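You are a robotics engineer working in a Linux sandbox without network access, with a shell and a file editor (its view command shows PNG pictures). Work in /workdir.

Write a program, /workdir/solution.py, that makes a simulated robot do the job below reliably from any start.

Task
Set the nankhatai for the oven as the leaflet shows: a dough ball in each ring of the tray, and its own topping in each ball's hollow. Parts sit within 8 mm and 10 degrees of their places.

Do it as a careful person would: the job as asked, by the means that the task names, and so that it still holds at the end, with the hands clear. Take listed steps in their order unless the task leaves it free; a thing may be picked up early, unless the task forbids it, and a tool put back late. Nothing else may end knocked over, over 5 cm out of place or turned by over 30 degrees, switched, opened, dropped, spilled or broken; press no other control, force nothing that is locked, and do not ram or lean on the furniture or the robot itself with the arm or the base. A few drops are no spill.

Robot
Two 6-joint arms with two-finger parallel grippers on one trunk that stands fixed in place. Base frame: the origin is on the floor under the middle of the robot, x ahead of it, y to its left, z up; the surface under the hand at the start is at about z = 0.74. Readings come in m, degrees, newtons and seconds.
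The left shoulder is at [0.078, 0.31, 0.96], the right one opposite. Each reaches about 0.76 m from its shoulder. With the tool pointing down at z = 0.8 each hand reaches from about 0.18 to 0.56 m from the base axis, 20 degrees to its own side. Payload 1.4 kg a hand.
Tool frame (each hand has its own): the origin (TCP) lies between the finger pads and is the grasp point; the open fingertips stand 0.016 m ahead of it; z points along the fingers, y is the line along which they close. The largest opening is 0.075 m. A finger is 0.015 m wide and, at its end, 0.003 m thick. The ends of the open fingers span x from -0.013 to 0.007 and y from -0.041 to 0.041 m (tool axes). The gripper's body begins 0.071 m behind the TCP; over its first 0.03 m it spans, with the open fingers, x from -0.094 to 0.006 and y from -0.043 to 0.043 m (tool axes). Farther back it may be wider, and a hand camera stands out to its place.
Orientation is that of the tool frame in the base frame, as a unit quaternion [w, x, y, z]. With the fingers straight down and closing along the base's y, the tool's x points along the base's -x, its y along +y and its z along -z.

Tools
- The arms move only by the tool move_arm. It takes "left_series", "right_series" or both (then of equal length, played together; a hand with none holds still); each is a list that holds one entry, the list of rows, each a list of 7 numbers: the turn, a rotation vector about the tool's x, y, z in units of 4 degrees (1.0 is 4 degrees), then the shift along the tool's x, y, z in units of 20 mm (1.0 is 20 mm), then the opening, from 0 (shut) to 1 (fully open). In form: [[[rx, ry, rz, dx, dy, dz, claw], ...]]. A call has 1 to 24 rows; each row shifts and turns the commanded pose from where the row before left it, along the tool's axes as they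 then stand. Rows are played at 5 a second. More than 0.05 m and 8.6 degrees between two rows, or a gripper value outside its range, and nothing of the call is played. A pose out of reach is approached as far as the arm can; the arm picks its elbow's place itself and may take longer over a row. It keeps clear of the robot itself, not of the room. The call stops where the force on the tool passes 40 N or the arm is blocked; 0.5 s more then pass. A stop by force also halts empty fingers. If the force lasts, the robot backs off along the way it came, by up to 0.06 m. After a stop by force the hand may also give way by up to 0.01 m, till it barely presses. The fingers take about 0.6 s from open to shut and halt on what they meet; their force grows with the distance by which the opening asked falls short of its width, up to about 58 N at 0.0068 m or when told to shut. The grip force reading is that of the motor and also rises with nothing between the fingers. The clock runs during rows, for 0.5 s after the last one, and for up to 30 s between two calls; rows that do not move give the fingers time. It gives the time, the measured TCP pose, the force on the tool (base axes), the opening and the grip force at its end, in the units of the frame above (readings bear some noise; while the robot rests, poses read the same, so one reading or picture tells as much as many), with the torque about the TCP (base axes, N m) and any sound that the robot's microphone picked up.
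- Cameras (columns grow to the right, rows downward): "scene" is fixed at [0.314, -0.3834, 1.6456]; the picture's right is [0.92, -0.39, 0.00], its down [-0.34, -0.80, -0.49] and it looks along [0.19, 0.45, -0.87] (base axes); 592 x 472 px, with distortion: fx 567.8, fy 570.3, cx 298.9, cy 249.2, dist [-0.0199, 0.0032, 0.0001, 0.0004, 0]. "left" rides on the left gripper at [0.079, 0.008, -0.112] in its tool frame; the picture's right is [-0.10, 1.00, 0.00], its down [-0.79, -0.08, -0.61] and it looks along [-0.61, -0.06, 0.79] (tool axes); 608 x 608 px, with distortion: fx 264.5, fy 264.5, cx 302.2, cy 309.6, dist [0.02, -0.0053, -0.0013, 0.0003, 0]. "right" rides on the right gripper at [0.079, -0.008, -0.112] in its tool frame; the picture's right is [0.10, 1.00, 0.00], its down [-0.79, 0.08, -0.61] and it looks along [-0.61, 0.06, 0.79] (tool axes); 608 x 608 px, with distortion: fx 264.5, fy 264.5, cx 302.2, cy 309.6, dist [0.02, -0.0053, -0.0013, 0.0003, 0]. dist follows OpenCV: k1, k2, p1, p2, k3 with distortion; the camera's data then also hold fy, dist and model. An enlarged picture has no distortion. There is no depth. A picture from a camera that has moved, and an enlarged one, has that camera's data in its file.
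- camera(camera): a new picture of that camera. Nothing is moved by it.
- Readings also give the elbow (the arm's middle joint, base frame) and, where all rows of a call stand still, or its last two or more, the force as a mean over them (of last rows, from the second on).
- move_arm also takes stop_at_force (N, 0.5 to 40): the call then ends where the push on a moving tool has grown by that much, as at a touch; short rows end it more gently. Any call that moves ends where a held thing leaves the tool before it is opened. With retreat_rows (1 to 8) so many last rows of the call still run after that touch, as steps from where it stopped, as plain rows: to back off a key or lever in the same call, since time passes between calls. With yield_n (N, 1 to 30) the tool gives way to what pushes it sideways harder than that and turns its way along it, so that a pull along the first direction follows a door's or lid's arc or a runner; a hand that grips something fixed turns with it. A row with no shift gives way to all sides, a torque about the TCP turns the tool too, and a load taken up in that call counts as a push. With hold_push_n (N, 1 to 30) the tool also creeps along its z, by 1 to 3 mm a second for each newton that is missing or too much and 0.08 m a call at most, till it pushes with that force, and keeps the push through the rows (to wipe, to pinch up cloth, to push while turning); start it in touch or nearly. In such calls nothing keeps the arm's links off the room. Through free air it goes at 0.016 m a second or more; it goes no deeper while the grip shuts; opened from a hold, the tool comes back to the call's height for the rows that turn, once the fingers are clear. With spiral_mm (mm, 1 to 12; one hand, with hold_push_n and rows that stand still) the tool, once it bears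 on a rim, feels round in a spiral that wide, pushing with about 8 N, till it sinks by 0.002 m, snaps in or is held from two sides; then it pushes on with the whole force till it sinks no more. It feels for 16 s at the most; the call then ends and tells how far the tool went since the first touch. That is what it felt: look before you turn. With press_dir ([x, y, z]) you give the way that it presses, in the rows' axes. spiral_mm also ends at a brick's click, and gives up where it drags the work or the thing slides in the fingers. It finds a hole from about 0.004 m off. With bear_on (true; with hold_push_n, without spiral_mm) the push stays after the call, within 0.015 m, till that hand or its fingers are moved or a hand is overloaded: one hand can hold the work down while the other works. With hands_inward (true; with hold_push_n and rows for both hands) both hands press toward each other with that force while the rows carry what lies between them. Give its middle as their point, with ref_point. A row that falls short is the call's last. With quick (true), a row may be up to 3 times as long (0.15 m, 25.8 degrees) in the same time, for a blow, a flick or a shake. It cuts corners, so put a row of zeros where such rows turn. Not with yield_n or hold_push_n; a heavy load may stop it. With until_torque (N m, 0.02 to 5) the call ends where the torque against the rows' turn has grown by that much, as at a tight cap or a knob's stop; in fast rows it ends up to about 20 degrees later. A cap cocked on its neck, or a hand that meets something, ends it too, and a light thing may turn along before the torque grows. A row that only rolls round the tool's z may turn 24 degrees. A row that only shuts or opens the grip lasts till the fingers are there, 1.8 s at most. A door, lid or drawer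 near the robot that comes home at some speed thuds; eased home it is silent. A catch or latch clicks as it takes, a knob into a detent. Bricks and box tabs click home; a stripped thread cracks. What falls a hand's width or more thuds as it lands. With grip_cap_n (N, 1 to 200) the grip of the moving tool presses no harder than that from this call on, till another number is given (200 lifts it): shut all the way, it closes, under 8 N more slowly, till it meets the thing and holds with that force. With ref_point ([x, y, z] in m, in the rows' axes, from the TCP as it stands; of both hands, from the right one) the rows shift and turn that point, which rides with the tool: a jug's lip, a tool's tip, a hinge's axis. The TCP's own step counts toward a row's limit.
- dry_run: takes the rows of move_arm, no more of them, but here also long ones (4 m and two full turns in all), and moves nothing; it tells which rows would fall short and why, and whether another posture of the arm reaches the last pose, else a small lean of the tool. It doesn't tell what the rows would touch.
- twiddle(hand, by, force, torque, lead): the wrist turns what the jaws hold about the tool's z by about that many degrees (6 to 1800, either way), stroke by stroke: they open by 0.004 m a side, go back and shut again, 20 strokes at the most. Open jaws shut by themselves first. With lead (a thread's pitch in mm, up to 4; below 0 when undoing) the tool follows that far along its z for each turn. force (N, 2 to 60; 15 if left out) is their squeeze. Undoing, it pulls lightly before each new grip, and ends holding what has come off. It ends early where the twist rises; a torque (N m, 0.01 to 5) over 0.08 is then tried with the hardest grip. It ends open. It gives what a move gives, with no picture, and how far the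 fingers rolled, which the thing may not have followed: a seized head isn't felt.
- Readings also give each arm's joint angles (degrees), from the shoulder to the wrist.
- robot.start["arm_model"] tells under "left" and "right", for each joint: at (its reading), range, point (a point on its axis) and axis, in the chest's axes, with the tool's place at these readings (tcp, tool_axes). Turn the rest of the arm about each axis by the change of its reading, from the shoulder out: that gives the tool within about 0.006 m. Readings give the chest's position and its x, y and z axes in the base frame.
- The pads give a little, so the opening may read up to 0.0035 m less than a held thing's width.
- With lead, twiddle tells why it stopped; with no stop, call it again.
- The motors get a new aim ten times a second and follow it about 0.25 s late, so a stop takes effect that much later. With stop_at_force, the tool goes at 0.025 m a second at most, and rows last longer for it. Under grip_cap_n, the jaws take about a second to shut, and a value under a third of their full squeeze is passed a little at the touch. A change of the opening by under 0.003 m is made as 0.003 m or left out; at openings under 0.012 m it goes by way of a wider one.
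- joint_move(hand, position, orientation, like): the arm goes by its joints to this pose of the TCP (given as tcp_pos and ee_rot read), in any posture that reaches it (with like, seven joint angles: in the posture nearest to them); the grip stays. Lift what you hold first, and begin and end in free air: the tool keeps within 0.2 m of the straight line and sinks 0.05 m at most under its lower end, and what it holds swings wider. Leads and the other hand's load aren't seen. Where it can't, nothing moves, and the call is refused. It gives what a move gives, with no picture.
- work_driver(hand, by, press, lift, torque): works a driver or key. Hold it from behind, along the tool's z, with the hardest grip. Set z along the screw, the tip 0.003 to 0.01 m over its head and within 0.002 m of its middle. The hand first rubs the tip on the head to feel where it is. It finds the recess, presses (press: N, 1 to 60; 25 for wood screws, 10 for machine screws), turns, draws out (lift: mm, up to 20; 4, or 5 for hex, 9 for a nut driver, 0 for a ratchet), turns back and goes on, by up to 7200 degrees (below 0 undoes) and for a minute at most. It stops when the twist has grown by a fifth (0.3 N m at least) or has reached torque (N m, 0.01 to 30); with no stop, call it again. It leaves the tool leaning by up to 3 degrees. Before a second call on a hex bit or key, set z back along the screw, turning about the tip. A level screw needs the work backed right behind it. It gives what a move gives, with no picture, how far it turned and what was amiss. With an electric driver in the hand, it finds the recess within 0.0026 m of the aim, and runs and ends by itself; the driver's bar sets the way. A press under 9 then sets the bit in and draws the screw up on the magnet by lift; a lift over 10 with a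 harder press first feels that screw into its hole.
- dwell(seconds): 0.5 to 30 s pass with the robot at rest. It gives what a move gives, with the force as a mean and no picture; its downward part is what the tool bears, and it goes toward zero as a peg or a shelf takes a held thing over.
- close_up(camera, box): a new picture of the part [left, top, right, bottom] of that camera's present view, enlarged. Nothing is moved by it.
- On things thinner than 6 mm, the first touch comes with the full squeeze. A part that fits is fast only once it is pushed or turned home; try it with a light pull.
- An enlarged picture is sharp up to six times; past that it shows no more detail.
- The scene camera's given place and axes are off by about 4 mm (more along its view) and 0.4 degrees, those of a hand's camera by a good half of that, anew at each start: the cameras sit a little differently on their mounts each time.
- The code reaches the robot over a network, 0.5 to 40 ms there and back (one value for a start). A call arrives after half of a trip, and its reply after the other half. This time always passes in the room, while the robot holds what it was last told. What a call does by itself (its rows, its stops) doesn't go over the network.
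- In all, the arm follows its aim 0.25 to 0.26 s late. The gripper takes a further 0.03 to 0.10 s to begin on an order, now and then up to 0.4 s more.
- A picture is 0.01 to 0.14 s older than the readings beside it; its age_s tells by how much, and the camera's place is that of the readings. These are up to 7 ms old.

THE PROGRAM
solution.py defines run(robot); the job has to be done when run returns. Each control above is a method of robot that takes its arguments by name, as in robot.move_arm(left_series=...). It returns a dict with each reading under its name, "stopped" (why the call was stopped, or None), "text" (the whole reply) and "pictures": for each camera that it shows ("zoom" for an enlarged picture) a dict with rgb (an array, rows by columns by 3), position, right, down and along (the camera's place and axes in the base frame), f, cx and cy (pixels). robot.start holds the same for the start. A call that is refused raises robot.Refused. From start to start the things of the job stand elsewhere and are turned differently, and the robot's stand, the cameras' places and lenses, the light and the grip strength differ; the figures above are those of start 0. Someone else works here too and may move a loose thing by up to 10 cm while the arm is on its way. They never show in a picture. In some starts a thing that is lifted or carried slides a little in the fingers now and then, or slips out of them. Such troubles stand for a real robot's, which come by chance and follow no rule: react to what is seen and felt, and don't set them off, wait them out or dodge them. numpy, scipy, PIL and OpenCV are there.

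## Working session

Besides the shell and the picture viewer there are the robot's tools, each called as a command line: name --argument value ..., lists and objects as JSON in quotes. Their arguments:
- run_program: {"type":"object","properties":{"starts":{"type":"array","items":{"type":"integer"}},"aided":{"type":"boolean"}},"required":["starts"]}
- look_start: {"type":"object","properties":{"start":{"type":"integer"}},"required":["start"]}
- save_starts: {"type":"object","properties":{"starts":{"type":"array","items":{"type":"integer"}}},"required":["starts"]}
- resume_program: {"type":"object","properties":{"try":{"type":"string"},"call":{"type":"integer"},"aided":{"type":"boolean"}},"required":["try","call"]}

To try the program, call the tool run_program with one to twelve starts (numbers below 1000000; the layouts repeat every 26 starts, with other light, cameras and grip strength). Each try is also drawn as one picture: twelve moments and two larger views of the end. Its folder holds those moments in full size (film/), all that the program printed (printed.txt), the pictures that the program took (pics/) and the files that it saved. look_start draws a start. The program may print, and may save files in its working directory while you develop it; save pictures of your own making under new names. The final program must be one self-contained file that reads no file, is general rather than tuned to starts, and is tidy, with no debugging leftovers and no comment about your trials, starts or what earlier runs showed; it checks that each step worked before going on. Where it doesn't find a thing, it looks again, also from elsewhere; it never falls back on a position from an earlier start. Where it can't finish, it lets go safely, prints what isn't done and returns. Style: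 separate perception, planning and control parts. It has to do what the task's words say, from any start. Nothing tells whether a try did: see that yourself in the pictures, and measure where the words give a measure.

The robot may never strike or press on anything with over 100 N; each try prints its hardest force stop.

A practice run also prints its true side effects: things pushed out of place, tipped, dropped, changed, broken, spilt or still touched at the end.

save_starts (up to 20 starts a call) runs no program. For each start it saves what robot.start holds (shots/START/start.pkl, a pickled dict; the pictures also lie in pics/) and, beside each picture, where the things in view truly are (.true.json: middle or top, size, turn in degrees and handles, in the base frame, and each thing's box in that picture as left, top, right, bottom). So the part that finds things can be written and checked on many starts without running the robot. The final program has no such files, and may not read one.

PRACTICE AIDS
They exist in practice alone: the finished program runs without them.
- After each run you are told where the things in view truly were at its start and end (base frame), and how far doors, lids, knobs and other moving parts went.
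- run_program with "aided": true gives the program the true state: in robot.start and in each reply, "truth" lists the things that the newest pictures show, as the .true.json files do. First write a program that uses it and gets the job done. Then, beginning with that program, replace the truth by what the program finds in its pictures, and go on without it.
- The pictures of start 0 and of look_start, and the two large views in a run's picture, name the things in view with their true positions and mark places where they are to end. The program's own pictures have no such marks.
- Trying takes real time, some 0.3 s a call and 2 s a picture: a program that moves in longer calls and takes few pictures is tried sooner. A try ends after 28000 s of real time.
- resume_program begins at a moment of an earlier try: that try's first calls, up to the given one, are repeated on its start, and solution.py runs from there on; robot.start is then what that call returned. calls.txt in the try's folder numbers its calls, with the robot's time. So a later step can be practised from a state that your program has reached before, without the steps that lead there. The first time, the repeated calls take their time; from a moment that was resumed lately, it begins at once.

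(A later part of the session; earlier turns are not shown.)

```bash
cd /workdir; cat src/f_plan.py src/f_plan2.py
```

```text
# ======================================================================================
# Planning
# ======================================================================================

# A finger's outline in the tool's x and z, from the camera side round its end to the far side.
FINGER_OUTLINE = MM * np.array([
    [7, -60], [7, -40], [7, -25], [7, -12], [7, -4], [7, 2], [7, 6], [7, 10], [6.5, 13], [5.5, 16], [2.7, 16],
    [0, 16], [-2.7, 16], [-5.5, 16], [-8, 13.7], [-10.5, 11.3], [-13, 9], [-15.5, 5.5], [-18, 2], [-22, -5],
    [-24.5, -9.5], [-27, -14], [-30.5, -20], [-34, -26], [-38.5, -34], [-43, -42], [-54, -60]])
HAND_BODY = np.vstack([
    np.column_stack(combinations(np.linspace(-0.094, 0.006, 6), np.linspace(-0.045, 0.045, 5), [-0.071])),
    np.column_stack(combinations([-0.1, 0.012], [-0.05, 0.0, 0.05], [-0.105])),
    np.column_stack(combinations([0.03, 0.06, 0.08, 0.1], [-0.024, 0.0, 0.024], [-0.1])),
    np.column_stack(combinations([0.1], [-0.024, 0.0, 0.024], [-0.125])),
    np.column_stack(combinations([-0.11, 0.02], [-0.065, 0.065], [-0.19]))])
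GLIMPSE_CLEARANCE, TRAVEL_CLEARANCE = 16 * MM, 12 * MM


def finger_points(*openings):
    """Points on both faces of both fingers at these openings (numbers or arrays), in the tool's frame."""
    x, z = FINGER_OUTLINE.T
    thickness = np.interp(z, MM * np.array([-70, 0, 16]), MM * np.array([8, 5.5, 3]))
    faces = [side * (np.asarray(opening)[..., None] / 2 + face * thickness)
             for opening in openings for side in (-1, 1) for face in (0, 1)]
    return np.concatenate([np.stack(np.broadcast_arrays(x, y, z), -1) for y in faces], -2)


def hand_points(opening, load=NO_LOAD):
    return np.vstack([finger_points(opening), HAND_BODY, load])


def in_workspace(poses):
    """Whether the hand stays clear of the leaflet behind the tray and of what lies beside the table."""
    x, y, z = np.moveaxis(apply(poses, HAND_BODY), -1, 0)
    return ((x < 0.685 + 0.25 * (z - TABLE_Z)) & (x > 0.14) & (y > -0.46)).all(-1)


def travel_effort(model, joints, poses):
    return abs(model.joints_for(poses) - joints).max(-1)


def viewpoints(model, target, distances, terrain, rng, load=NO_LOAD, count=5000):
    """Poses that the arm can safely take with a target in plain view of its camera."""
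    azimuth = bearing(target - model.foot)
    rotations = hand_rotation(azimuth + DEG * np.clip(rng.normal(0, 50, count), -105, 105),
                              DEG * rng.uniform(-28, 44, count), DEG * rng.uniform(-15, 15, count))
    rays = turn(1, -DEG * rng.uniform(2, 36, count)) @ turn(0, DEG * rng.normal(0, 15, count)) @ UP
    seen = model.mount[:3, 3] + rays * rng.uniform(*distances, (count, 1))
    poses = frame(rotations, target - (rotations @ seen[..., None])[..., 0])
    poses = poses[(model.reach_margin(poses) > 4 * DEG) & in_workspace(poses)]
    return poses[terrain.clearance(poses, hand_points(OPEN, load), 15 * MM) > GLIMPSE_CLEARANCE]


def share_in_sight(model, poses, centre, radius, opening=OPEN, load=NO_LOAD):
    """The share of a level circle that the camera sees from each pose."""
    spokes = heading(np.linspace(0, 2 * np.pi, 16, endpoint=False))
    circle = centre + radius * np.vstack([spokes, spokes[::2] / 2])
    return in_sight(model.mount, apply(inverse(poses), circle), opening, load).mean(-1)


def plan_overview(model, joints, centre, radius, terrain, rng, opening=OPEN, load=NO_LOAD):
    """A pose from which the camera looks down on a patch of the table, or None."""
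    poses = viewpoints(model, centre, (max(0.15, 1.4 * radius), 0.45), terrain, rng, load)
    if not len(poses):
        return None
    way = apply(poses, model.mount[:3, 3]) - centre
    merit = (6 * share_in_sight(model, poses, centre, radius, opening, load) + 2 * unit(way)[:, 2] - 2 * length(way)
             - 0.15 * travel_effort(model, joints, poses))
    return poses[merit.argmax()]


def plan_close_look(model, joints, part, earlier, world, rng):
    """A pose for a close look at a part, from another side than the earlier directions, or None."""
    target = part.centre
    poses = viewpoints(model, target, (0.12, 0.27), world.terrain(), rng)
    eyes = apply(poses, model.mount[:3, 3])
    good = (share_in_sight(model, poses, target, 0.028) == 1) & world.terrain(part).is_visible(part, eyes)
    if not good.any():
        return None
    poses, way = poses[good], eyes[good] - target
    if earlier:
        novelty = np.minimum(np.arccos(np.clip(unit(way) @ np.array(earlier).T, -1, 1)).min(1), 60 * DEG)
    else:
        novelty = np.minimum(np.arcsin(unit(way)[:, 2]), 70 * DEG)
    return poses[(novelty - 2.5 * length(way) - 0.2 * travel_effort(model, joints, poses)).argmax()]


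def plan_calibration_view(model, joints, tray, terrain, rng, count=6000):
    """A working posture unlike those sighted so far from which the camera sees most of the rings, or None."""
    tips = np.column_stack([rng.uniform(0.27, 0.64, count), -model.sign * rng.uniform(-0.15, 0.55, count),
                            rng.uniform(0.81, 0.88, count) + (0.04 if len(model.sightings) < 2 else 0)])
    rotations = hand_rotation(bearing(tips - model.foot) + DEG * np.clip(rng.normal(0, 50, count), -100, 100),
                              DEG * rng.uniform(-25, 42, count), DEG * rng.uniform(-12, 12, count))
    poses = frame(rotations, tips - rotations @ FINGERTIP)
    poses = poses[(model.reach_margin(poses) > DEG * (20 if len(model.sightings) < 3 else 6)) & in_workspace(poses)]
    poses = poses[terrain.clearance(poses, hand_points(OPEN), 15 * MM) > GLIMPSE_CLEARANCE]
    rings = apply(tray, RINGS)
    way = apply(poses, model.mount[:3, 3])[:, None] - rings
    sharp = way[..., 2] / length(way) ** 2 > 1.25
    seen = (in_sight(model.mount, apply(inverse(poses), rings)) & sharp).sum(1)
    poses = poses[seen >= min(seen.max(initial=0), 8 if len(model.sightings) < 2 else 5)]
    if not len(poses):
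        return None
    done = np.array([sighting[0] for sighting in model.sightings] or [joints])
    novelty = length((model.joints_for(poses)[:, None] - done) * [2, 1, 1, 1, 1, 0.5]).min(1)
    return poses[(np.minimum(novelty, 1.5) - 0.15 * travel_effort(model, joints, poses)).argmax()]


def eased(steps):
    """Shares of a way, from the first step to the last, that start and end gently."""
    share = np.arange(1, steps + 1) / steps
    return 0.3 * share + 0.7 * share * share * (3 - 2 * share)


def plan_travel(model, start, goal, terrain, points):
    """Joints along a way between two poses that keeps `points` of the tool's frame over the terrain."""
    first, last = model.joints_for(start), model.joints_for(goal)
    extent = difference(start, goal)
    steps = int(np.ceil(max(2, length(extent[:3]) / 0.026, length(extent[3:]) / (5 * DEG), abs(last - first).max() / (5.5 * DEG))))
    poses = model.tool_pose(first + (last - first) * eased(steps)[:, None], 0.0)
    lift = np.maximum(TRAVEL_CLEARANCE - terrain.clearance(poses, points, 15 * MM), 0)
    apart = abs(np.arange(steps)[:, None] - np.arange(steps))
    lift = np.maximum((lift - 5 * MM * np.maximum(apart - 1, 0)).max(1), 0)
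    return model.joints_for(np.concatenate([shifted(poses, lift[:, None] * UP), goal[None]]))


def plan_glide(model, start, goal, play, stride=6 * MM):
    """Joints along the straight way between two poses."""
    extent = difference(start, goal)
    steps = int(np.ceil(max(1, length(extent[:3]) / stride, length(extent[3:]) / (2 * DEG))))
    return model.joints_for(np.array([nudged(start, share * extent) for share in eased(steps)]), play)



# ---- Taking a part and setting it down ----------------------------------------------
# Choices are compared by their risk: a sum of penalties for everything that leaves little room for error.

TIP_CLEARANCE, DROP = 1.2 * MM, 0.8 * MM        # how far fingers and a part that is let go stay over what is below
RELEASE_GAP = 3.5 * MM      # by how much each finger opens to let go
PITCHES = (-46 * DEG, 51 * DEG)
STEP_RISK = 0.25            # of every further move


@dataclass
class Grasps:
    """Ways to pinch one part; indexing gives some of them, or one."""

    holds: np.ndarray       # the tool's pose in the part's frame
    widths: np.ndarray
    openings: np.ndarray    # with which the fingers come down
    risks: np.ndarray

    def __getitem__(self, index):
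        return Grasps(self.holds[index], self.widths[index], self.openings[index], self.risks[index])

    def __len__(self):
        return len(self.risks)


@dataclass
class Move:
    """One arm takes a part with a grasp and lets it go over a setting, the pose in which it meets its support."""

    side: str
    grasp: Grasps
    setting: np.ndarray
    release: np.ndarray     # the tool's pose
    risk: float
    ring: int = None        # if the setting is the part's final place


def pad_depth(points):
    """How far points of the tool's frame lie inside the outline of the fingers."""
    hull = cv2.convexHull((FINGER_OUTLINE / MM).astype(np.float32))[:, 0] * MM
    inward = unit(np.roll(hull, -1, 0) - hull)[:, ::-1] * [-1, 1]
    return (points[:, [0, 2]] @ inward.T - (hull * inward).sum(1)).min(1)


def reach_risk(model, poses):
    """Infinite out of reach; high where the stretched arm lands less surely, or the camera gets a flat view."""
    margin, elbow = model.reach_margin(poses), model.backward(poses)[..., 2]
    risk = (0.4 * np.exp((LEAST_ELBOW - elbow) / (12 * DEG)) + 0.1 * np.exp(-abs(margin) / (3 * DEG))
            + np.where(poses[..., 2, 0] < 0, 0.2, 0.1) * poses[..., 2, 0] ** 2)
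    return np.where(margin > 0, risk, np.inf)


def room_risk(poses, fingers, terrain):
    """Infinite where the hand would touch something, and high where it comes close."""
    body, crowding = terrain.clearance(poses, HAND_BODY, 12 * MM), -terrain.clearance(poses, fingers, 4 * MM)
    risk = 0.2 * np.exp(-np.maximum(body, 0) / (4 * MM)) + 0.15 * np.clip(crowding / (5 * MM), 0, 1)
    return np.where((body > 2 * MM) & in_workspace(poses), risk, np.inf)


def propose_grasps(shape, pose, others, rng, count=8000):
    """Ways to pinch a part that lies at a pose on the terrain `others`, whichever arm may reach them."""
    axes, slacks = map(np.array, zip(*shape.grip_axes))
    choice, off = rng.integers(len(axes), size=count), rng.normal(0, 0.5, (count, 3)) * rng.random((count, 1)) ** 2
    lines = (pose[:3, :3] @ spin(off * slacks[choice, None]) @ axes[choice, :, None])[..., 0] * rng.choice([-1, 1], (count, 1))
    choice, off, lines = (each[abs(lines[:, 2]) < 0.75] for each in (choice, off, lines))
    count = len(choice)
    rotations = hand_rotation(bearing(lines) - np.pi / 2, rng.uniform(*PITCHES, count), np.arcsin(lines[:, 2]))

    reach = axes @ shape.corners.T
    ends = [np.exp((side * reach - (side * reach).max(1, keepdims=True)) / (0.2 * MM)) for side in (-1, 1)]
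    middles = apply(pose, sum(end @ shape.corners / end.sum(1, keepdims=True) for end in ends) / 2)[choice]
    pads = np.column_stack([rng.uniform(-4, 3, count), np.zeros(count), rng.uniform(9, 12, count)]) * MM
    tools = frame(rotations, middles - (rotations @ pads[..., None])[..., 0])
    widths, gaps = np.ptp(reach, axis=1)[choice], rng.choice([3, 4.5, 6, 6, 9], count) * MM

    whole = Terrain(others.heights)
    whole.add(apply(pose, shape.skin))
    open_fingers, closing = finger_points(widths + 2 * gaps), finger_points(widths + gaps, widths)
    room = np.minimum(whole.clearance(tools, open_fingers, 1.5 * MM), others.clearance(tools, closing, MM))
    tools = shifted(tools, np.maximum(TIP_CLEARANCE - room, 0)[:, None] * UP)
    depth = pad_depth(apply(inverse(tools), middles[:, None])[:, 0])
    lengthwise = (axes[choice, 0] == 1) & (not shape.is_round)
    risks = (0.3 * length(off) ** 2 + 0.5 * lines[:, 2] ** 2 + 0.4 * np.exp(-gaps / (3 * MM)) + 0.15 * lengthwise
             + 0.5 * np.exp(-np.maximum(depth, -5 * MM) / (1.5 * MM)) + room_risk(tools, open_fingers, others))
    return Grasps(inverse(pose) @ tools, widths, widths + 2 * gaps, risks)[risks < 2]


def within_reach(model, grasps, pose, most=900):
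    """Those grasps that an arm reaches when the part lies at this pose."""
    risks = grasps.risks + reach_risk(model, pose @ grasps.holds)
    return replace(grasps, risks=risks)[np.nonzero(risks < 2)[0][:most]]


def rate_releases(model, shape, grasps, settings, terrain, extra=0.0, most=4000):
    """For pairs of grasp and setting: the tool's poses for letting go, and the risks of taking and letting go."""
    tools = settings @ grasps.holds
    risks = grasps.risks + extra + reach_risk(model, tools) + 0.3 * tools[:, 2, 1] ** 2
    risks[tools[:, 2, 2] > -np.cos(55 * DEG)] = np.inf
    order = np.argsort(risks)
    risks[order[most:]] = np.inf
    best = order[:most][np.isfinite(risks[order[:most]])]
    fingers = finger_points(grasps.widths[best], grasps.widths[best] + 2 * RELEASE_GAP)
    lift = np.maximum(TIP_CLEARANCE - terrain.clearance(tools[best], fingers, MM),
                      DROP - terrain.clearance(settings[best], shape.dots))
    tools[best] = shifted(tools[best], lift[:, None] * UP)
    risks[best] += np.where(lift < 7.5 * MM, 0.2 * (lift / (4 * MM)) ** 2, np.inf) + room_risk(tools[best], fingers, terrain)
    return tools, risks


def best_move(model, shape, grasps, settings, terrain, extra=0.0):
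    """The least risky of some pairs of grasp and setting, or None."""
    tools, risks = rate_releases(model, shape, grasps, settings, terrain, extra)
    if not np.isfinite(risks).any():
        return None
    best = risks.argmin()
    return Move(model.side, grasps[best], settings[best], tools[best], risks[best])


def least_risky(moves):
    return min((move for move in moves if move), key=lambda move: move.risk, default=None)


def variants(setting, spins, leans, rng):
    """A setting under several turns about the vertical and with slight leans, and what those leans add to the risk."""
    lean = rng.normal(0, 4 * DEG, (leans, len(spins), 3)) * [1, 1, 0] * (np.arange(leans) > 0)[:, None, None]
    rotations = (spin(lean) @ turn(2, spins) @ setting[:3, :3]).reshape(-1, 3, 3)
    return frame(rotations, setting[:3, 3]), 0.1 * (length(lean).ravel() / (5 * DEG)) ** 2


def place_variants(shape, place, rng):
    return variants(place, *((np.arange(24) * np.pi / 12, 2) if shape.is_round else (np.zeros(1), 12)), rng)


def pairs(grasps, settings, extra):
    """Every grasp with every setting."""
    first, second = combinations(np.arange(len(grasps)), np.arange(len(settings)))
    return grasps[first], settings[second], extra[second]


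def plan_placing(model, shape, grasps, places, terrain, rng):
    """The best move straight to one of the final places, or None."""
    moves = []
    for ring, place in places.items():
        held, settings, extra = pairs(grasps, *place_variants(shape, place, rng))
        move = best_move(model, shape, held, settings, terrain, extra)
        if move:
            move.ring = ring
            moves.append(move)
    return least_risky(moves)


def onward_risks(models, shape, settings, places, terrain, rng):
    """For upright settings on open ground: the least risk with which some arm takes the part on to a final place."""
    risks = np.full(len(settings), 3.0)
    flat = Terrain(TABLE_Z)
    upright = frame(position=[0.4, 0.0, TABLE_Z + shape.height / 2])
    grasps = propose_grasps(shape, upright, flat, rng, 2000)
    for model in models:
        best = np.full(len(grasps), np.inf)
        for place in places.values():
            held, finals, extra = pairs(grasps, *(place_variants(shape, place, rng) if not shape.is_round
                                                  else (place[None], np.zeros(1))))
            best = np.minimum(best, rate_releases(model, shape, held, finals, terrain, extra)[1].reshape(len(grasps), -1).min(1))
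        chosen = np.argsort(best + 0.2 * rng.random(len(best)))[:120]
        risks = np.minimum(risks, (best[chosen] + reach_risk(model, settings[:, None] @ grasps.holds[chosen])).min(1))
    return risks


def plan_relay(model, shape, grasps, settings, onward, terrain, rng):
    """The best move to one of some upright settings, each with the risk of going on from there; or None."""
    held, settings, extra = pairs(grasps[np.argsort(grasps.risks + 0.3 * rng.random(len(grasps)))[:250]], settings, onward)
    return best_move(model, shape, held, settings, terrain, extra + STEP_RISK)


@cache
def resting_tilts(shape):
    """Directions in a part's frame, and the tilt at which it is likely to rest when let go with each pointing up."""
    count = 2500
    ups = turn(2, 2.39996 * np.arange(count)) @ turn(1, np.arccos(np.linspace(1, -1, count))) @ UP
    nearest = cKDTree(ups).query(ups, 19)[1]
    heights = -(ups @ (shape.corners - shape.centre_of_mass).T).min(1)
    lower = nearest[np.arange(count), heights[nearest[:, :7]].argmin(1)]
    for _ in range(6):
        lower = lower[lower]
    return ups, np.arccos(ups[lower, 2])[nearest].mean(1)


def plan_righting(model, shape, grasps, spots, terrain, rng, count=30000):
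    """The move to a free spot after which a part lies as nearly upright as one grasp allows, or None."""
    if not len(grasps) or not len(spots):
        return None
    held, spots = grasps[rng.integers(len(grasps), size=count)], spots[rng.integers(len(spots), size=count)]
    yaws = rng.uniform(-np.pi, np.pi, count)
    rotations = hand_rotation(yaws, rng.uniform(*PITCHES, count), rng.normal(0, 10 * DEG, count)) @ inverse(held.holds)[:, :3, :3]
    settings = frame(rotations, spots - (rotations[:, 2] @ shape.corners.T).min(1)[:, None] * UP)
    ups, tilts = resting_tilts(shape)
    left = 0.8 * tilts[cKDTree(ups).query(rotations[:, 2])[1]] + 0.2 * tilt(settings)
    # A part that is not upright yet should lie where the hand can take it again at either end of its swing.
    swings = hand_rotation(yaws[:, None], np.array(PITCHES) * 0.9)
    stuck = (model.reach_margin(frame(swings, spots[:, None] - swings @ FINGERTIP)) < 0).any(1) & (left > 25 * DEG)
    return best_move(model, shape, held, settings, terrain, left / (30 * DEG) + 0.4 * stuck + 2 * STEP_RISK + 1)


def plan_move(models, world, part, places, rng):
    """The next move for a part: to one of its places, or else to a spot from which it gets there better. Or None."""
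    shape, terrain, spots = part.shape, world.terrain(part), world.free_spots(part)
    proposed = propose_grasps(shape, part.pose, terrain, rng)
    options = [(model, within_reach(model, proposed, part.pose)) for model in models]
    options = [(model, grasps) for model, grasps in options if len(grasps)]
    move = least_risky(plan_placing(model, shape, grasps, places, terrain, rng) for model, grasps in options)
    if not len(spots) or (move and move.risk < 2.5 * STEP_RISK):
        return move
    near = spots[np.argsort(length(spots - part.centre) + 0.3 * rng.random(len(spots)))[:14]]
    settings = frame(turn(2, np.arange(24)[:, None] * np.pi / 12), near + shape.height / 2 * UP).reshape(-1, 4, 4)
    onward = onward_risks(models, shape, settings, places, terrain, rng) if places else np.zeros(len(settings))
    move = least_risky([move] + [plan_relay(model, shape, grasps, settings, onward, terrain, rng) for model, grasps in options])
    if move and tilt(part.pose) < 15 * DEG:
        return move
    return least_risky([move] + [plan_righting(model, shape, grasps, spots, terrain, rng) for model, grasps in options])


def adapt_move(model, world, part, move, rng):
    """A move adapted to the latest grasp and table; to a free spot if its aim no longer works. Or None."""
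    shape, terrain, held = part.shape, world.terrain(), move.grasp[None]
    if move.ring is None:
        aim, spins = move.setting, DEG * np.arange(-6, 7, 3)
    else:
        aim, spins = world.open_places(part.kind).get(move.ring), np.zeros(1)
        if aim is not None and shape.is_round:
            aim, spins = frame(turn(2, bearing(move.setting[:3, 0])), aim[:3, 3]), DEG * np.arange(-180, 180, 5)
    if aim is not None:
        settings, extra = variants(aim, spins, 30, rng)
        held_so, settings, extra = pairs(held, settings, extra + 0.2 * np.tile(abs(spins), 30))
        adapted = best_move(model, shape, held_so, settings, terrain, extra)
        if adapted:
            return replace(adapted, ring=move.ring)
    return plan_righting(model, shape, held, world.free_spots(None), terrain, rng)


def hover_over(pose, terrain, points):
    """The pose raised so far that the hand can travel from or to it."""
    return shifted(pose, max(TRAVEL_CLEARANCE - terrain.clearance(pose, points, 15 * MM), 8 * MM) * UP)
```

```bash
cd /workdir; cat src/e_world.py src/d_percept3.py; cat dev/trace.py
```

```text
# ---- What is known of the table -----------------------------------------------------

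class Terrain:
    """How high things stand over each place of the table."""

    def __init__(self, heights):
        self.heights = np.full(TABLE.shape, heights, np.float32)
        self._widened = {}

    def add(self, points):
        """Raises the terrain to a dense cloud of points."""
        np.maximum.at(self.heights, TABLE.cells(points), points[..., 2].astype(np.float32))
        self._widened = {}

    def height(self, points, margin=0.0):
        """The greatest height within `margin` of each point."""
        if margin not in self._widened:
            self._widened[margin] = cv2.dilate(self.heights, disc(margin / TABLE.cell))
        return self._widened[margin][TABLE.cells(points)]

    def clearance(self, poses, points, margin=0.0):
        """How far each pose may sink before one of its points comes within `margin` of something."""
        placed = apply(poses, points)
        return (placed[..., 2] - self.height(placed, margin)).min(-1)

    def is_visible(self, part, eyes):
        """Whether nothing stands between a part and each of the eyes."""
        rays = part.centre + unit(eyes - part.centre)[..., None, :] * (part.shape.radius + MM * np.arange(5, 80, 3))[:, None]
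        return (rays[..., 2] - self.height(rays, 6 * MM) > 3 * MM).all(-1)

    def meet(self, eye, point, above):
        """Where the ray from an eye through a point comes down to this height over the terrain."""
        ray = at_height(eye, point, np.arange(CLUTTER_Z, TABLE_Z, -0.5 * MM)[:, None])
        return ray[np.argmax(ray[:, 2] - self.height(ray) <= above)]


@dataclass(eq=False)
class Part:
    kind: str
    pose: np.ndarray
    score: float = 1.0      # how clearly it showed
    exact: bool = False     # measured from close by; else only its place is known, to some millimetres
    placings: int = 0       # how often it has been set in a final place
    failures: int = 0

    @property
    def shape(self):
        return SHAPES[self.kind]

    @property
    def centre(self):
        return self.pose[:3, 3]

    def surface(self):
        if self.exact:
            return apply(self.pose, self.shape.skin)
        return self.centre + BALL.skin * (np.array([self.shape.radius] * 2 + [0.6 * self.shape.height]) + 2 * MM) / BALL.skin.max(0)


class World:
    """The tray, the boards and the parts, as last seen."""

    def __init__(self):
        self.tray = self.boards = self.clutter = self.ground = None
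        self.parts = []
        self.mirages = []       # what looked like a part from afar, but not from close by

    def arrange(self, tray, boards, clutter):
        self.tray, self.boards, self.clutter = tray, boards, clutter
        points, heights = TABLE.points(TABLE_Z), np.where(clutter, CLUTTER_Z, TABLE_Z)
        for pose, size, z in [(*board, BOARD_Z) for board in boards] + [(tray, TRAY_SIZE, RIM_Z), (tray, LINER_SIZE, LINER_Z)]:
            heights[inside_plate(pose, size, points) > 0] = z
        self.ground = Terrain(heights)

    def terrain(self, without=None):
        return self._terrain(part for part in self.parts if part is not without)

    def support(self, shape):
        """What a part of this shape may rest on."""
        return self.ground if shape is BALL else self._terrain(part for part in self.parts if part.shape is BALL)

    def _terrain(self, parts):
        terrain = Terrain(self.ground.heights)
        for part in parts:
            terrain.add(part.surface())
        return terrain

    def observe(self, *views):
        """Forgets the parts that are gone from their places and takes in those that are new."""
        for view in views:
            self.parts = [part for part in self.parts if not (
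                view.lacks(part.kind, part.pose) and self.terrain(part).is_visible(part, view.eye))]
        seen = [(*candidate, view.eye) for view in views for candidate in spot_parts(view, self.tray)]
        for score, kind, point, eye in sorted(seen, key=lambda each: (SHAPES[each[1]] is not BALL, -each[0])):
            known = self.parts + [mirage for mirage in self.mirages if mirage.kind == kind]
            if not self.clutter[TABLE.cells(point)] and not any(self._explains(part, kind, eye, point) for part in known):
                centre = self.support(SHAPES[kind]).meet(eye, point, SHAPES[kind].height / 2)
                self.parts.append(Part(kind, frame(position=centre), score))

    @staticmethod
    def _explains(part, kind, eye, point):
        """Whether what looked like a part of this kind along a ray is only this part, or its edge."""
        off = length(np.cross(part.centre - eye, unit(point - eye)))
        if part.shape is BALL and SHAPES[kind] is not BALL:
            alike = {part.kind, kind} == BROWNS
            return off < BALL.radius + 2 * MM and (alike or off > 11 * MM)
        return off < part.shape.radius + 2 * MM and (part.shape is BALL or SHAPES[kind] is not BALL)

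    def record(self, part, pose, eye):
        """Takes in a part's measured pose, moved along the ray from an eye until it rests; level if it lies flat."""
        support, ray = self.support(part.shape), unit(pose[:3, 3] - eye)
        level = frame(turn(2, bearing(pose[:3, 0])), pose[:3, 3])
        for choice in [level, pose] if tilt(pose) < 12 * DEG else [pose]:
            gap = support.clearance(choice, part.shape.dots)
            if abs(gap) < (1.5 if choice is level else 2.5) * MM:
                pose = shifted(choice, gap * ray / max(-ray[2], 0.5) * [1, 1, 0] - gap * UP)
                break
        part.pose, part.exact = pose, True
        self.parts = [other for other in self.parts
                      if other is not part and length(other.centre - part.centre) > 7 * MM] + [part]

    def ball_in(self, ring):
        """The measured ball that lies in a ring of the tray, or None."""
        centre = apply(self.tray, RINGS[ring])
        return next((part for part in self.parts
                     if part.shape is BALL and part.exact and length((part.centre - centre)[:2]) < 12 * MM), None)

    def places(self, kind):
        """The poses in which the parts of a kind are to end, by ring; toppings have none until their balls are there."""
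        shape, places = SHAPES[kind], {}
        for ring in 3 * ROWS[kind] + np.arange(3):
            ball = self.ball_in(ring)
            if shape is BALL or (ball and ROWS[ball.kind] == ROWS[kind]):
                floor = apply(self.tray, RINGS[ring]) if shape is BALL else apply(ball.pose, HOLLOW_FLOOR)
                places[ring] = frame(self.tray[:3, :3], floor + shape.height / 2 * UP)
        return places

    def ring_of(self, part):
        """The ring in which a part sits as it should, or None. One that was set again may be nearer to the limits."""
        slack = min(0.5 + 0.2 * max(part.placings - 1, 0), 0.9)
        for ring, place in self.places(part.kind).items():
            if (part.exact and length(part.centre - place[:3, 3]) < slack * MOST_SHIFT
                    and lies_differently(part.shape, part.pose, place) < slack * MOST_TURN):
                return ring
        return None

    def open_places(self, kind):
        taken = {self.ring_of(part) for part in self.parts if part.kind == kind}
        return {ring: place for ring, place in self.places(kind).items() if ring not in taken}

    def free_spots(self, without):
        """Points on the table or a board, in easy reach, round which there is room to set a part down."""
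        spots = np.column_stack(combinations(np.arange(0.28, 0.53, 0.03), np.arange(-0.33, 0.55, 0.03), [0.0]))
        spots[:, 2] = self.ground.height(spots)
        around = spots[:, None] + np.vstack([radius * heading(np.arange(20) * np.pi / 10) for radius in (0, 0.018, 0.034)])
        return spots[(self.terrain(without).height(around, 12 * MM).max(1) < spots[:, 2] + MM)
                     & (self.ground.height(around).min(1) > spots[:, 2] - MM)
                     & (inside_plate(self.tray, TRAY_SIZE, spots) < 0) & (spots[:, 2] < RIM_Z)]


# ---- What lies where on the table ---------------------------------------------------

TABLE = Grid((0.1, -0.55), (0.8, 0.85))
MATERIALS = list(TINTS)


def in_sight(mount, points, opening=OPEN, load=NO_LOAD):
    """Whether the hand's camera sees these points of the tool's frame, past the gripper and its load."""
    local = apply(inverse(mount), points)
    inside = (abs(local[..., :2]) < 1.08 * local[..., 2:]).all(-1)
    way = points - mount[:3, 3]
    for x, end in ((0.009, 0.02), (-0.005, 0.02), (-0.02, 0.008), (-0.038, -0.02), (-0.055, -0.05)):
        share = (x - mount[0, 3]) / np.minimum(way[..., 0], -1e-6)
        y, z = abs(mount[1, 3] + share * way[..., 1]), mount[2, 3] + share * way[..., 2]
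        finger = (z < end) & (y > opening / 2 - 3 * MM) & (y < opening / 2 + 14 * MM)
        inside &= ~((share < 1) & (finger | ((z < -0.062) & (y < 0.065))))
    if len(load):
        middle = load.mean(0)
        inside &= length(np.cross(unit(way), middle - mount[:3, 3])) > length(load - middle).max() + 6 * MM
    return inside


class TableView:
    """What material a hand's camera sees at the places of the table that it sees well."""

    def __init__(self, picture, mount, opening, load=NO_LOAD):
        self.picture, self.eye = picture, picture.eye
        colours = cv2.GaussianBlur(picture.rgb, (0, 0), 0.7)
        self.labels = np.argmin(list(tint_distances(colours, picture.cast).values()), 0).astype(np.uint8)
        self.light = colours.sum(-1)
        self._tool, self._hand = picture.pose @ inverse(mount), (mount, opening, load)
        reach = min(1.45 * (self.eye[2] - TABLE_Z), 0.36)
        (top, bottom), (left, right) = TABLE.cells(self.eye + reach * np.array([[-1], [1]]))
        self.window = np.s_[top:bottom, left:right]
        self.grid = Grid(TABLE.place((top, left)), TABLE.place((bottom - 0.5, right - 0.5)))

    def shows(self, points):
        way, (mount, opening, load) = self.eye - points, self._hand
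        return (in_sight(mount, apply(inverse(self._tool), points), opening, load)
                & (unit(way)[..., 2] > 0.57) & (length(way) < 0.45))

    def level(self, z):
        """The materials (-1 where none is seen) and the brightness of the window's cells at one height."""
        points = self.grid.points(z)
        pixels = self.picture.project(points).astype(np.float32)
        labels, light = (cv2.remap(image, pixels, None, cv2.INTER_NEAREST) for image in (self.labels, self.light))
        return np.where(self.shows(points) & (light > 0), labels.astype(int), -1), light

    def lacks(self, kind, pose):
        """Whether the place of a part is in plain view and does not have its colour."""
        points = apply(pose, SHAPES[kind].dots * 0.8)
        pixels = self.picture.project(points)[None].astype(np.float32)
        labels = cv2.remap(self.labels, pixels, None, cv2.INTER_NEAREST)
        return self.shows(points).all() and is_material(labels, kind).mean() < 0.15


def is_material(labels, *names):
    names = set(names) | (BROWNS if BROWNS & set(names) else set())
    return np.isin(labels, [MATERIALS.index(name) for name in names])


def morph(mask, operation, radius):
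    """Opens, closes, widens or narrows a mask of the table's cells by a radius."""
    def widen(cells):
        return cv2.distanceTransform((~cells).astype(np.uint8), cv2.DIST_L2, 5) <= radius / TABLE.cell

    def narrow(cells):
        return ~widen(~cells)

    for step in {"widen": [widen], "narrow": [narrow], "open": [narrow, widen], "close": [widen, narrow]}[operation]:
        mask = step(mask)
    return mask


def inside_plate(pose, size, points):
    """How far points lie inside the outline of a level plate with rounded corners."""
    local = abs(apply(inverse(pose), points)[..., :2]) - np.asarray(size) / 2 + 10 * MM
    return 10 * MM - length(np.maximum(local, 0)) - np.minimum(local.max(-1), 0)


def spot_parts(view, tray):
    """Candidates for parts in one view, as (score, kind, a point on the ray to it)."""
    labels, _ = view.level(RIM_Z)
    points, seen = view.grid.points(RIM_Z), labels >= 0
    on_liner = view.eye + (points - view.eye) * (LINER_Z - view.eye[2]) / (RIM_Z - view.eye[2])
    border = abs(inside_plate(tray, LINER_SIZE, on_liner) - 3 * MM) < 7 * MM
    found = []
    for kind, shape in SHAPES.items():
        alike = is_material(labels, kind)
        if kind == "cherry":    # glare on its flat side looks pink
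            alike |= is_material(labels, "rose") & morph(morph(alike, "open", MM), "close", 8 * MM)
        if kind == "almond":    # the liner's border has its colour
            alike &= ~border | morph(alike, "open", 5 * MM)
        hole, inner, outer = (10, 17, 28) if shape is BALL else (0, 6.5, 15) if shape is CHERRY else (0, 4.5, 17)
        score = band_mean(alike, hole, inner) - 1.5 * band_mean(alike, outer, outer + 5)
        score = cv2.GaussianBlur(score, (0, 0), min(inner / 2, 4))
        peaks = (score > 0.5) & (score == cv2.dilate(score, np.ones(2 * [int(2 * inner) + 9], np.uint8)))
        for cell in np.argwhere(peaks & morph(seen, "narrow", shape.radius)):
            near = alike & (length(points - points[tuple(cell)]) < shape.radius + 3 * MM)
            if near.any():
                found.append((float(score[tuple(cell)]), kind, points[near].mean(0)))
    return found


def map_table(views, tray):
    """The boards, as (pose, size), and a mask of the cells that something else stands on."""
    votes = {name: np.zeros(TABLE.shape, np.float32) for name in ("seen", "white", "blue", "pale", "red")}
    for view in views:
        (low, low_light), (high, high_light) = view.level(TABLE_Z), view.level(BOARD_Z)
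        bright = np.minimum(2 * low_light, high_light) > 0.75 * np.median(low_light[is_material(low, "wood", "liner")])
        weight = ((low >= 0) & (high >= 0)) / length(view.grid.points(TABLE_Z) - view.eye) ** 4
        for name, mask in (("seen", True), ("white", is_material(low, "grey") & is_material(high, "grey") & bright),
                           ("blue", is_material(low, "blue") & is_material(high, "blue")),
                           ("pale", is_material(low, "grey")), ("red", is_material(low, "rose", "cherry", "cocoa"))):
            votes[name][view.window] += weight * mask
    points = TABLE.points(TABLE_Z)
    free = inside_plate(tray, TRAY_SIZE, points) < -2 * MM
    boards = []
    for colour in ("white", "blue"):
        mask = morph((votes[colour] > 0.5 * votes["seen"]) & free, "open", 2 * MM)
        solid = np.zeros(TABLE.shape, np.uint8)
        cv2.drawContours(solid, cv2.findContours(mask.astype(np.uint8), cv2.RETR_EXTERNAL, cv2.CHAIN_APPROX_NONE)[0], -1, 1, -1)
        count, labels, stats, _ = cv2.connectedComponentsWithStats(morph(solid > 0, "open", 25 * MM).astype(np.uint8))
        near = [n for n in range(1, count) if points[labels == n][:, 0].mean() < tray[0, 3] + 0.1]
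        if near:
            cells = np.argwhere(labels == max(near, key=lambda n: stats[n, cv2.CC_STAT_AREA]))
            centre, size, angle = cv2.minAreaRect(cells.astype(np.float32))
            boards.append((frame(turn(2, angle * DEG), [*TABLE.place(centre), BOARD_Z]), TABLE.cell * np.array(size) + MM))
            free &= inside_plate(*boards[-1], points) < -3 * MM
    other = morph((votes["pale"] + votes["red"] > 0.6 * votes["seen"]) & free, "close", 2 * MM)
    heaps, clutter = morph(other, "open", 8 * MM), morph(other, "open", 26 * MM)
    for _ in range(6):
        clutter = morph(clutter, "widen", 5 * MM) & heaps
    return boards, morph(clutter, "widen", 4 * MM) & free


# ---- development tracing (never part of the final file)
import pickle, time, traceback
np.set_printoptions(precision=1, suppress=True, linewidth=220, floatmode='fixed', sign=' ')
LOG = dict(outl=[], views=[], cal={}, snaps=[])
CAP = [2400]
class Tap:
    def __init__(s, robot): s.r = robot; s.start = robot.start; s.Refused = robot.Refused; s.last = robot.start; s.n = 0; s.truth = []; s.pic = None; s.clock = 0; s.k = 0; s.t0 = time.time()
    def __getattr__(s, n):
        def f(**k):
            if time.time() - s.t0 > CAP[0]: raise TimeoutError('dev cap')
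            s.last = getattr(s.r, n)(**k); s.n += 1; s.clock = s.last.get('clock', s.clock)
            if n == 'move_arm': s.mv = s.last
            if n in ('camera', 'close_up'): s.truth = s.last.get('truth') or []; s.pic = list(s.last['pictures'].values())[0]; s.k += 1
            if s.last.get('stopped'): P('STOPPED', s.last['stopped'][:90])
            for line in s.last.get('text', '').split('\n'):
                if 'sound' in line.lower() or 'thud' in line.lower(): P('SOUND', line)
            return s.last
        return f
TAP = None
OUT = open('trace.txt', 'w')
def P(*a): print(f'[{TAP.n} {TAP.clock:.0f}s]', *a, flush=True, file=OUT)
def desc(T): return 'y%.0f p%.0f r%.0f' % (wrap(bearing(T[:3, 1]) - np.pi / 2) / DEG, np.arctan2(-T[2, 0], -T[2, 2]) / DEG, np.arcsin(T[2, 1]) / DEG)
def pdesc(T): return '%s t%.0f yaw%.0f' % (T[:3, 3] * 1000, tilt(T) / DEG, bearing(T[:3, 0]) / DEG)
OFF = [np.eye(4)]
def vs_truth(kind, pose):
    m = [t for t in TAP.truth if kind in t['name']]
    if not m: return ''
    pose = OFF[0] @ pose
    t = min(m, key=lambda t: length(pose[:3, 3] - t['centre']))
    return '| err %s true t%d dyaw %.0f' % ((pose[:3, 3] - t['centre']) * 1000, t['tilt'], 0 if SHAPES[kind].is_round else wrap(bearing(pose[:3, 0]) - t['yaw'] * DEG) / DEG)
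def hook(owner, name):
    old = getattr(owner, name) if isinstance(owner, type) else owner[name]
    def deco(f):
        def new(*a, **k): return f(old, *a, **k)
        if isinstance(owner, type): setattr(owner, name, staticmethod(new) if isinstance(owner.__dict__[name], staticmethod) else new)
        else: owner[name] = new
    return deco
G = globals()
def meta(p): return {k: v for k, v in p.items() if k != 'rgb'}
def dump(): pickle.dump(LOG, open('log.pkl', 'wb'))
@hook(Scout, 'locate_tray')
def _(old, s):
    T = old(s); tt = [t for t in TAP.truth if 'tray' in t['name']]
    if tt: OFF[0] = tray_pose(*tt[0]['centre'][:2], tt[0]['yaw'] * DEG) @ inverse(T)
    P('tray', pdesc(T)); LOG['off'] = OFF[0]; return T
@hook(ArmModel, 'learn')
def _(old, m, joints, play, camera, cov):
    tip = inverse(m.mount)[:3, 3]; m.errs = getattr(m, 'errs', []) + [length(apply(m.camera_pose(joints, play), tip) - apply(camera, tip)) * 1000]
    old(m, joints, play, camera, cov)
@hook(Scout, 'calibrate')
def _(old, s, arm, tray):
    old(s, arm, tray); P('calibrated', arm.side, np.array(arm.model.errs), 'cast', arm.cast * 100)
    LOG['cal'][arm.side] = dict(err=arm.model._errors, cast=arm.cast, sight=arm.model.sightings)
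@hook(Scout, 'survey')
def _(old, s, tray, wide=False):
    old(s, tray, wide); w = s.world
    P('survey', wide, [np.round(b[1] * 1000).tolist() for b in w.boards], ' '.join('%s(%.0f,%.0f)%.2f' % (p.kind[:4], *p.centre[:2] * 1000, p.score) for p in w.parts))
    LOG['table'] = (w.tray, w.boards, np.packbits(w.clutter))
@hook(Arm, 'view')
def _(old, a):
    v = old(a); LOG['views'].append(dict(n=TAP.n, k=TAP.k, side=a.side, pose=v.picture.pose, opening=a.opening, load=a.load, meta=meta(TAP.pic))); return v
@hook(World, 'observe')
def _(old, w, *views):
    before = list(w.parts); old(w, *views)
    d = lambda p: '%s(%.0f,%.0f,%.0f)%.2f' % (p.kind[:4], *p.centre * 1000, p.score)
    gone, new = [d(p) for p in before if p not in w.parts], [d(p) for p in w.parts if p not in before]
    if before and (gone or new): P('  observe: gone', gone, 'new', new)
@hook(Scout, 'outline')
def _(old, arm, kind, centre):
    o = old(arm, kind, centre)
    LOG['outl'].append(dict(n=TAP.n, k=TAP.k, side=arm.side, kind=kind, guess=centre.copy(), pose=arm.camera_pose, tool=arm.pose, opening=arm.opening, held=len(arm.load) > 0, meta=meta(TAP.pic), truth=TAP.truth, ok=o is not None))
    if o is None: P('   no outline', kind, centre * 1000)
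    return o
FITS = []
@hook(G, 'fit_part')
def _(old, shape, outlines, guess, spread=None):
    f = old(shape, outlines, guess, spread); FITS.append('%s%.0f' % ('' if f.matches else 'BAD', min(f.lead, 99)))
    LOG['outl'][-1].setdefault('fits', []).append(dict(guess=guess, spread=spread, pose=f.pose, matches=f.matches, count=len(outlines))); return f
def fits():
    s = ','.join(FITS); FITS.clear(); return s
@hook(Scout, 'inspect')
def _(old, s, part):
    old(s, part)
    if part in s.world.parts:
        pl = s.world.places(part.kind); near = min(pl.values(), key=lambda T: length(T[:3, 3] - part.centre), default=None)
        extra = '' if near is None or length(near[:3, 3] - part.centre) > 0.02 else 'PLACE off %s turn %.1f ring %s' % ((part.centre - near[:3, 3]) * 1000, lies_differently(part.shape, part.pose, near) / DEG, s.world.ring_of(part))
        P('inspect', part.kind, pdesc(part.pose), fits(), vs_truth(part.kind, part.pose), extra)
    else: P('inspect', part.kind, part.centre * 1000, 'MIRAGE' if part in s.world.mirages else 'GONE', fits(), vs_truth(part.kind, part.pose))
@hook(Scout, 'remeasure')
def _(old, s, arm, part):
    T = old(s, arm, part); P('  remeasure', part.kind, 'CHANGED' if T is None else (T[:3, 3] - part.centre) * 1000, fits(), vs_truth(part.kind, part.pose if T is None else T)); return T
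@hook(G, 'plan_move')
def _(old, models, world, part, places, rng):
    LOG['snaps'].append(dict(n=TAP.n, part=world.parts.index(part), parts=[dict(vars(p)) for p in world.parts])); dump()
    t0 = time.process_time(); mv = old(models, world, part, places, rng)
    if mv is None: P('PLAN NONE', part.kind)
    else: P('PLAN', part.kind, mv.side, 'w%.1f gap%.1f' % (mv.grasp.widths * 1000, (mv.grasp.openings - mv.grasp.widths) * 500), desc(part.pose @ mv.grasp.holds), 'r%.2f' % mv.grasp.risks, '-> ring', mv.ring, pdesc(mv.setting), desc(mv.release), 'drop %.1f' % (1000 * (mv.release - mv.setting @ mv.grasp.holds)[2, 3]), 'risk %.2f' % mv.risk, '%.1fs' % (time.process_time() - t0))
    return mv
@hook(Arm, 'settle')
def _(old, a, goal, *b):
    n = TAP.n; ok = old(a, goal, *b)
    P('  settle', ok, 'calls', TAP.n - n, 'miss', (apply(a.pose, FINGERTIP) - apply(goal, FINGERTIP)) * 1000, 'rot', rotation_between(goal, a.pose) / DEG, 'elbow %.0f' % (a.joints[2] / DEG), 'F', TAP.mv[a.side + '_wrist_force']); return ok
@hook(Arm, 'set_opening')
def _(old, a, w):
    n, c = TAP.n, TAP.clock; old(a, w); P('  opening %.1f -> %.1f' % (w * 1000, a.opening * 1000), 'calls', TAP.n - n, '%.1fs' % (TAP.clock - c), 'grip', TAP.mv[a.side + '_grip_force'])
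@hook(Transfer, 'measure_hold')
def _(old, t, spread):
    before = t.held_pose(); r = old(t, spread); d = difference(before, t.held_pose())
    P('  hold', d[:3] * 1000, d[3:] / DEG, fits(), 'w%.1f' % (t.arm.opening * 1000), 't%.0f' % (tilt(t.held_pose()) / DEG), vs_truth(t.part.kind, t.held_pose())); return r
@hook(Transfer, 'adapt')
def _(old, t):
    ring = t.move.ring; ok = old(t)
    if not ok or ring != t.move.ring: P('  ADAPT', ok, ring, '->', t.move.ring)
    return ok
@hook(Transfer, 'run')
def _(old, t):
    ok = old(t)
    if not ok: P('TRANSFER FAILED')
    return ok
_run = run
def run(robot):
    global TAP
    TAP = Tap(robot); t0 = time.time()
    try: _run(TAP)
    except Exception: print(traceback.format_exc())
    P('real %.0fs cpu %.0fs' % (time.time() - t0, time.process_time())); dump()
```

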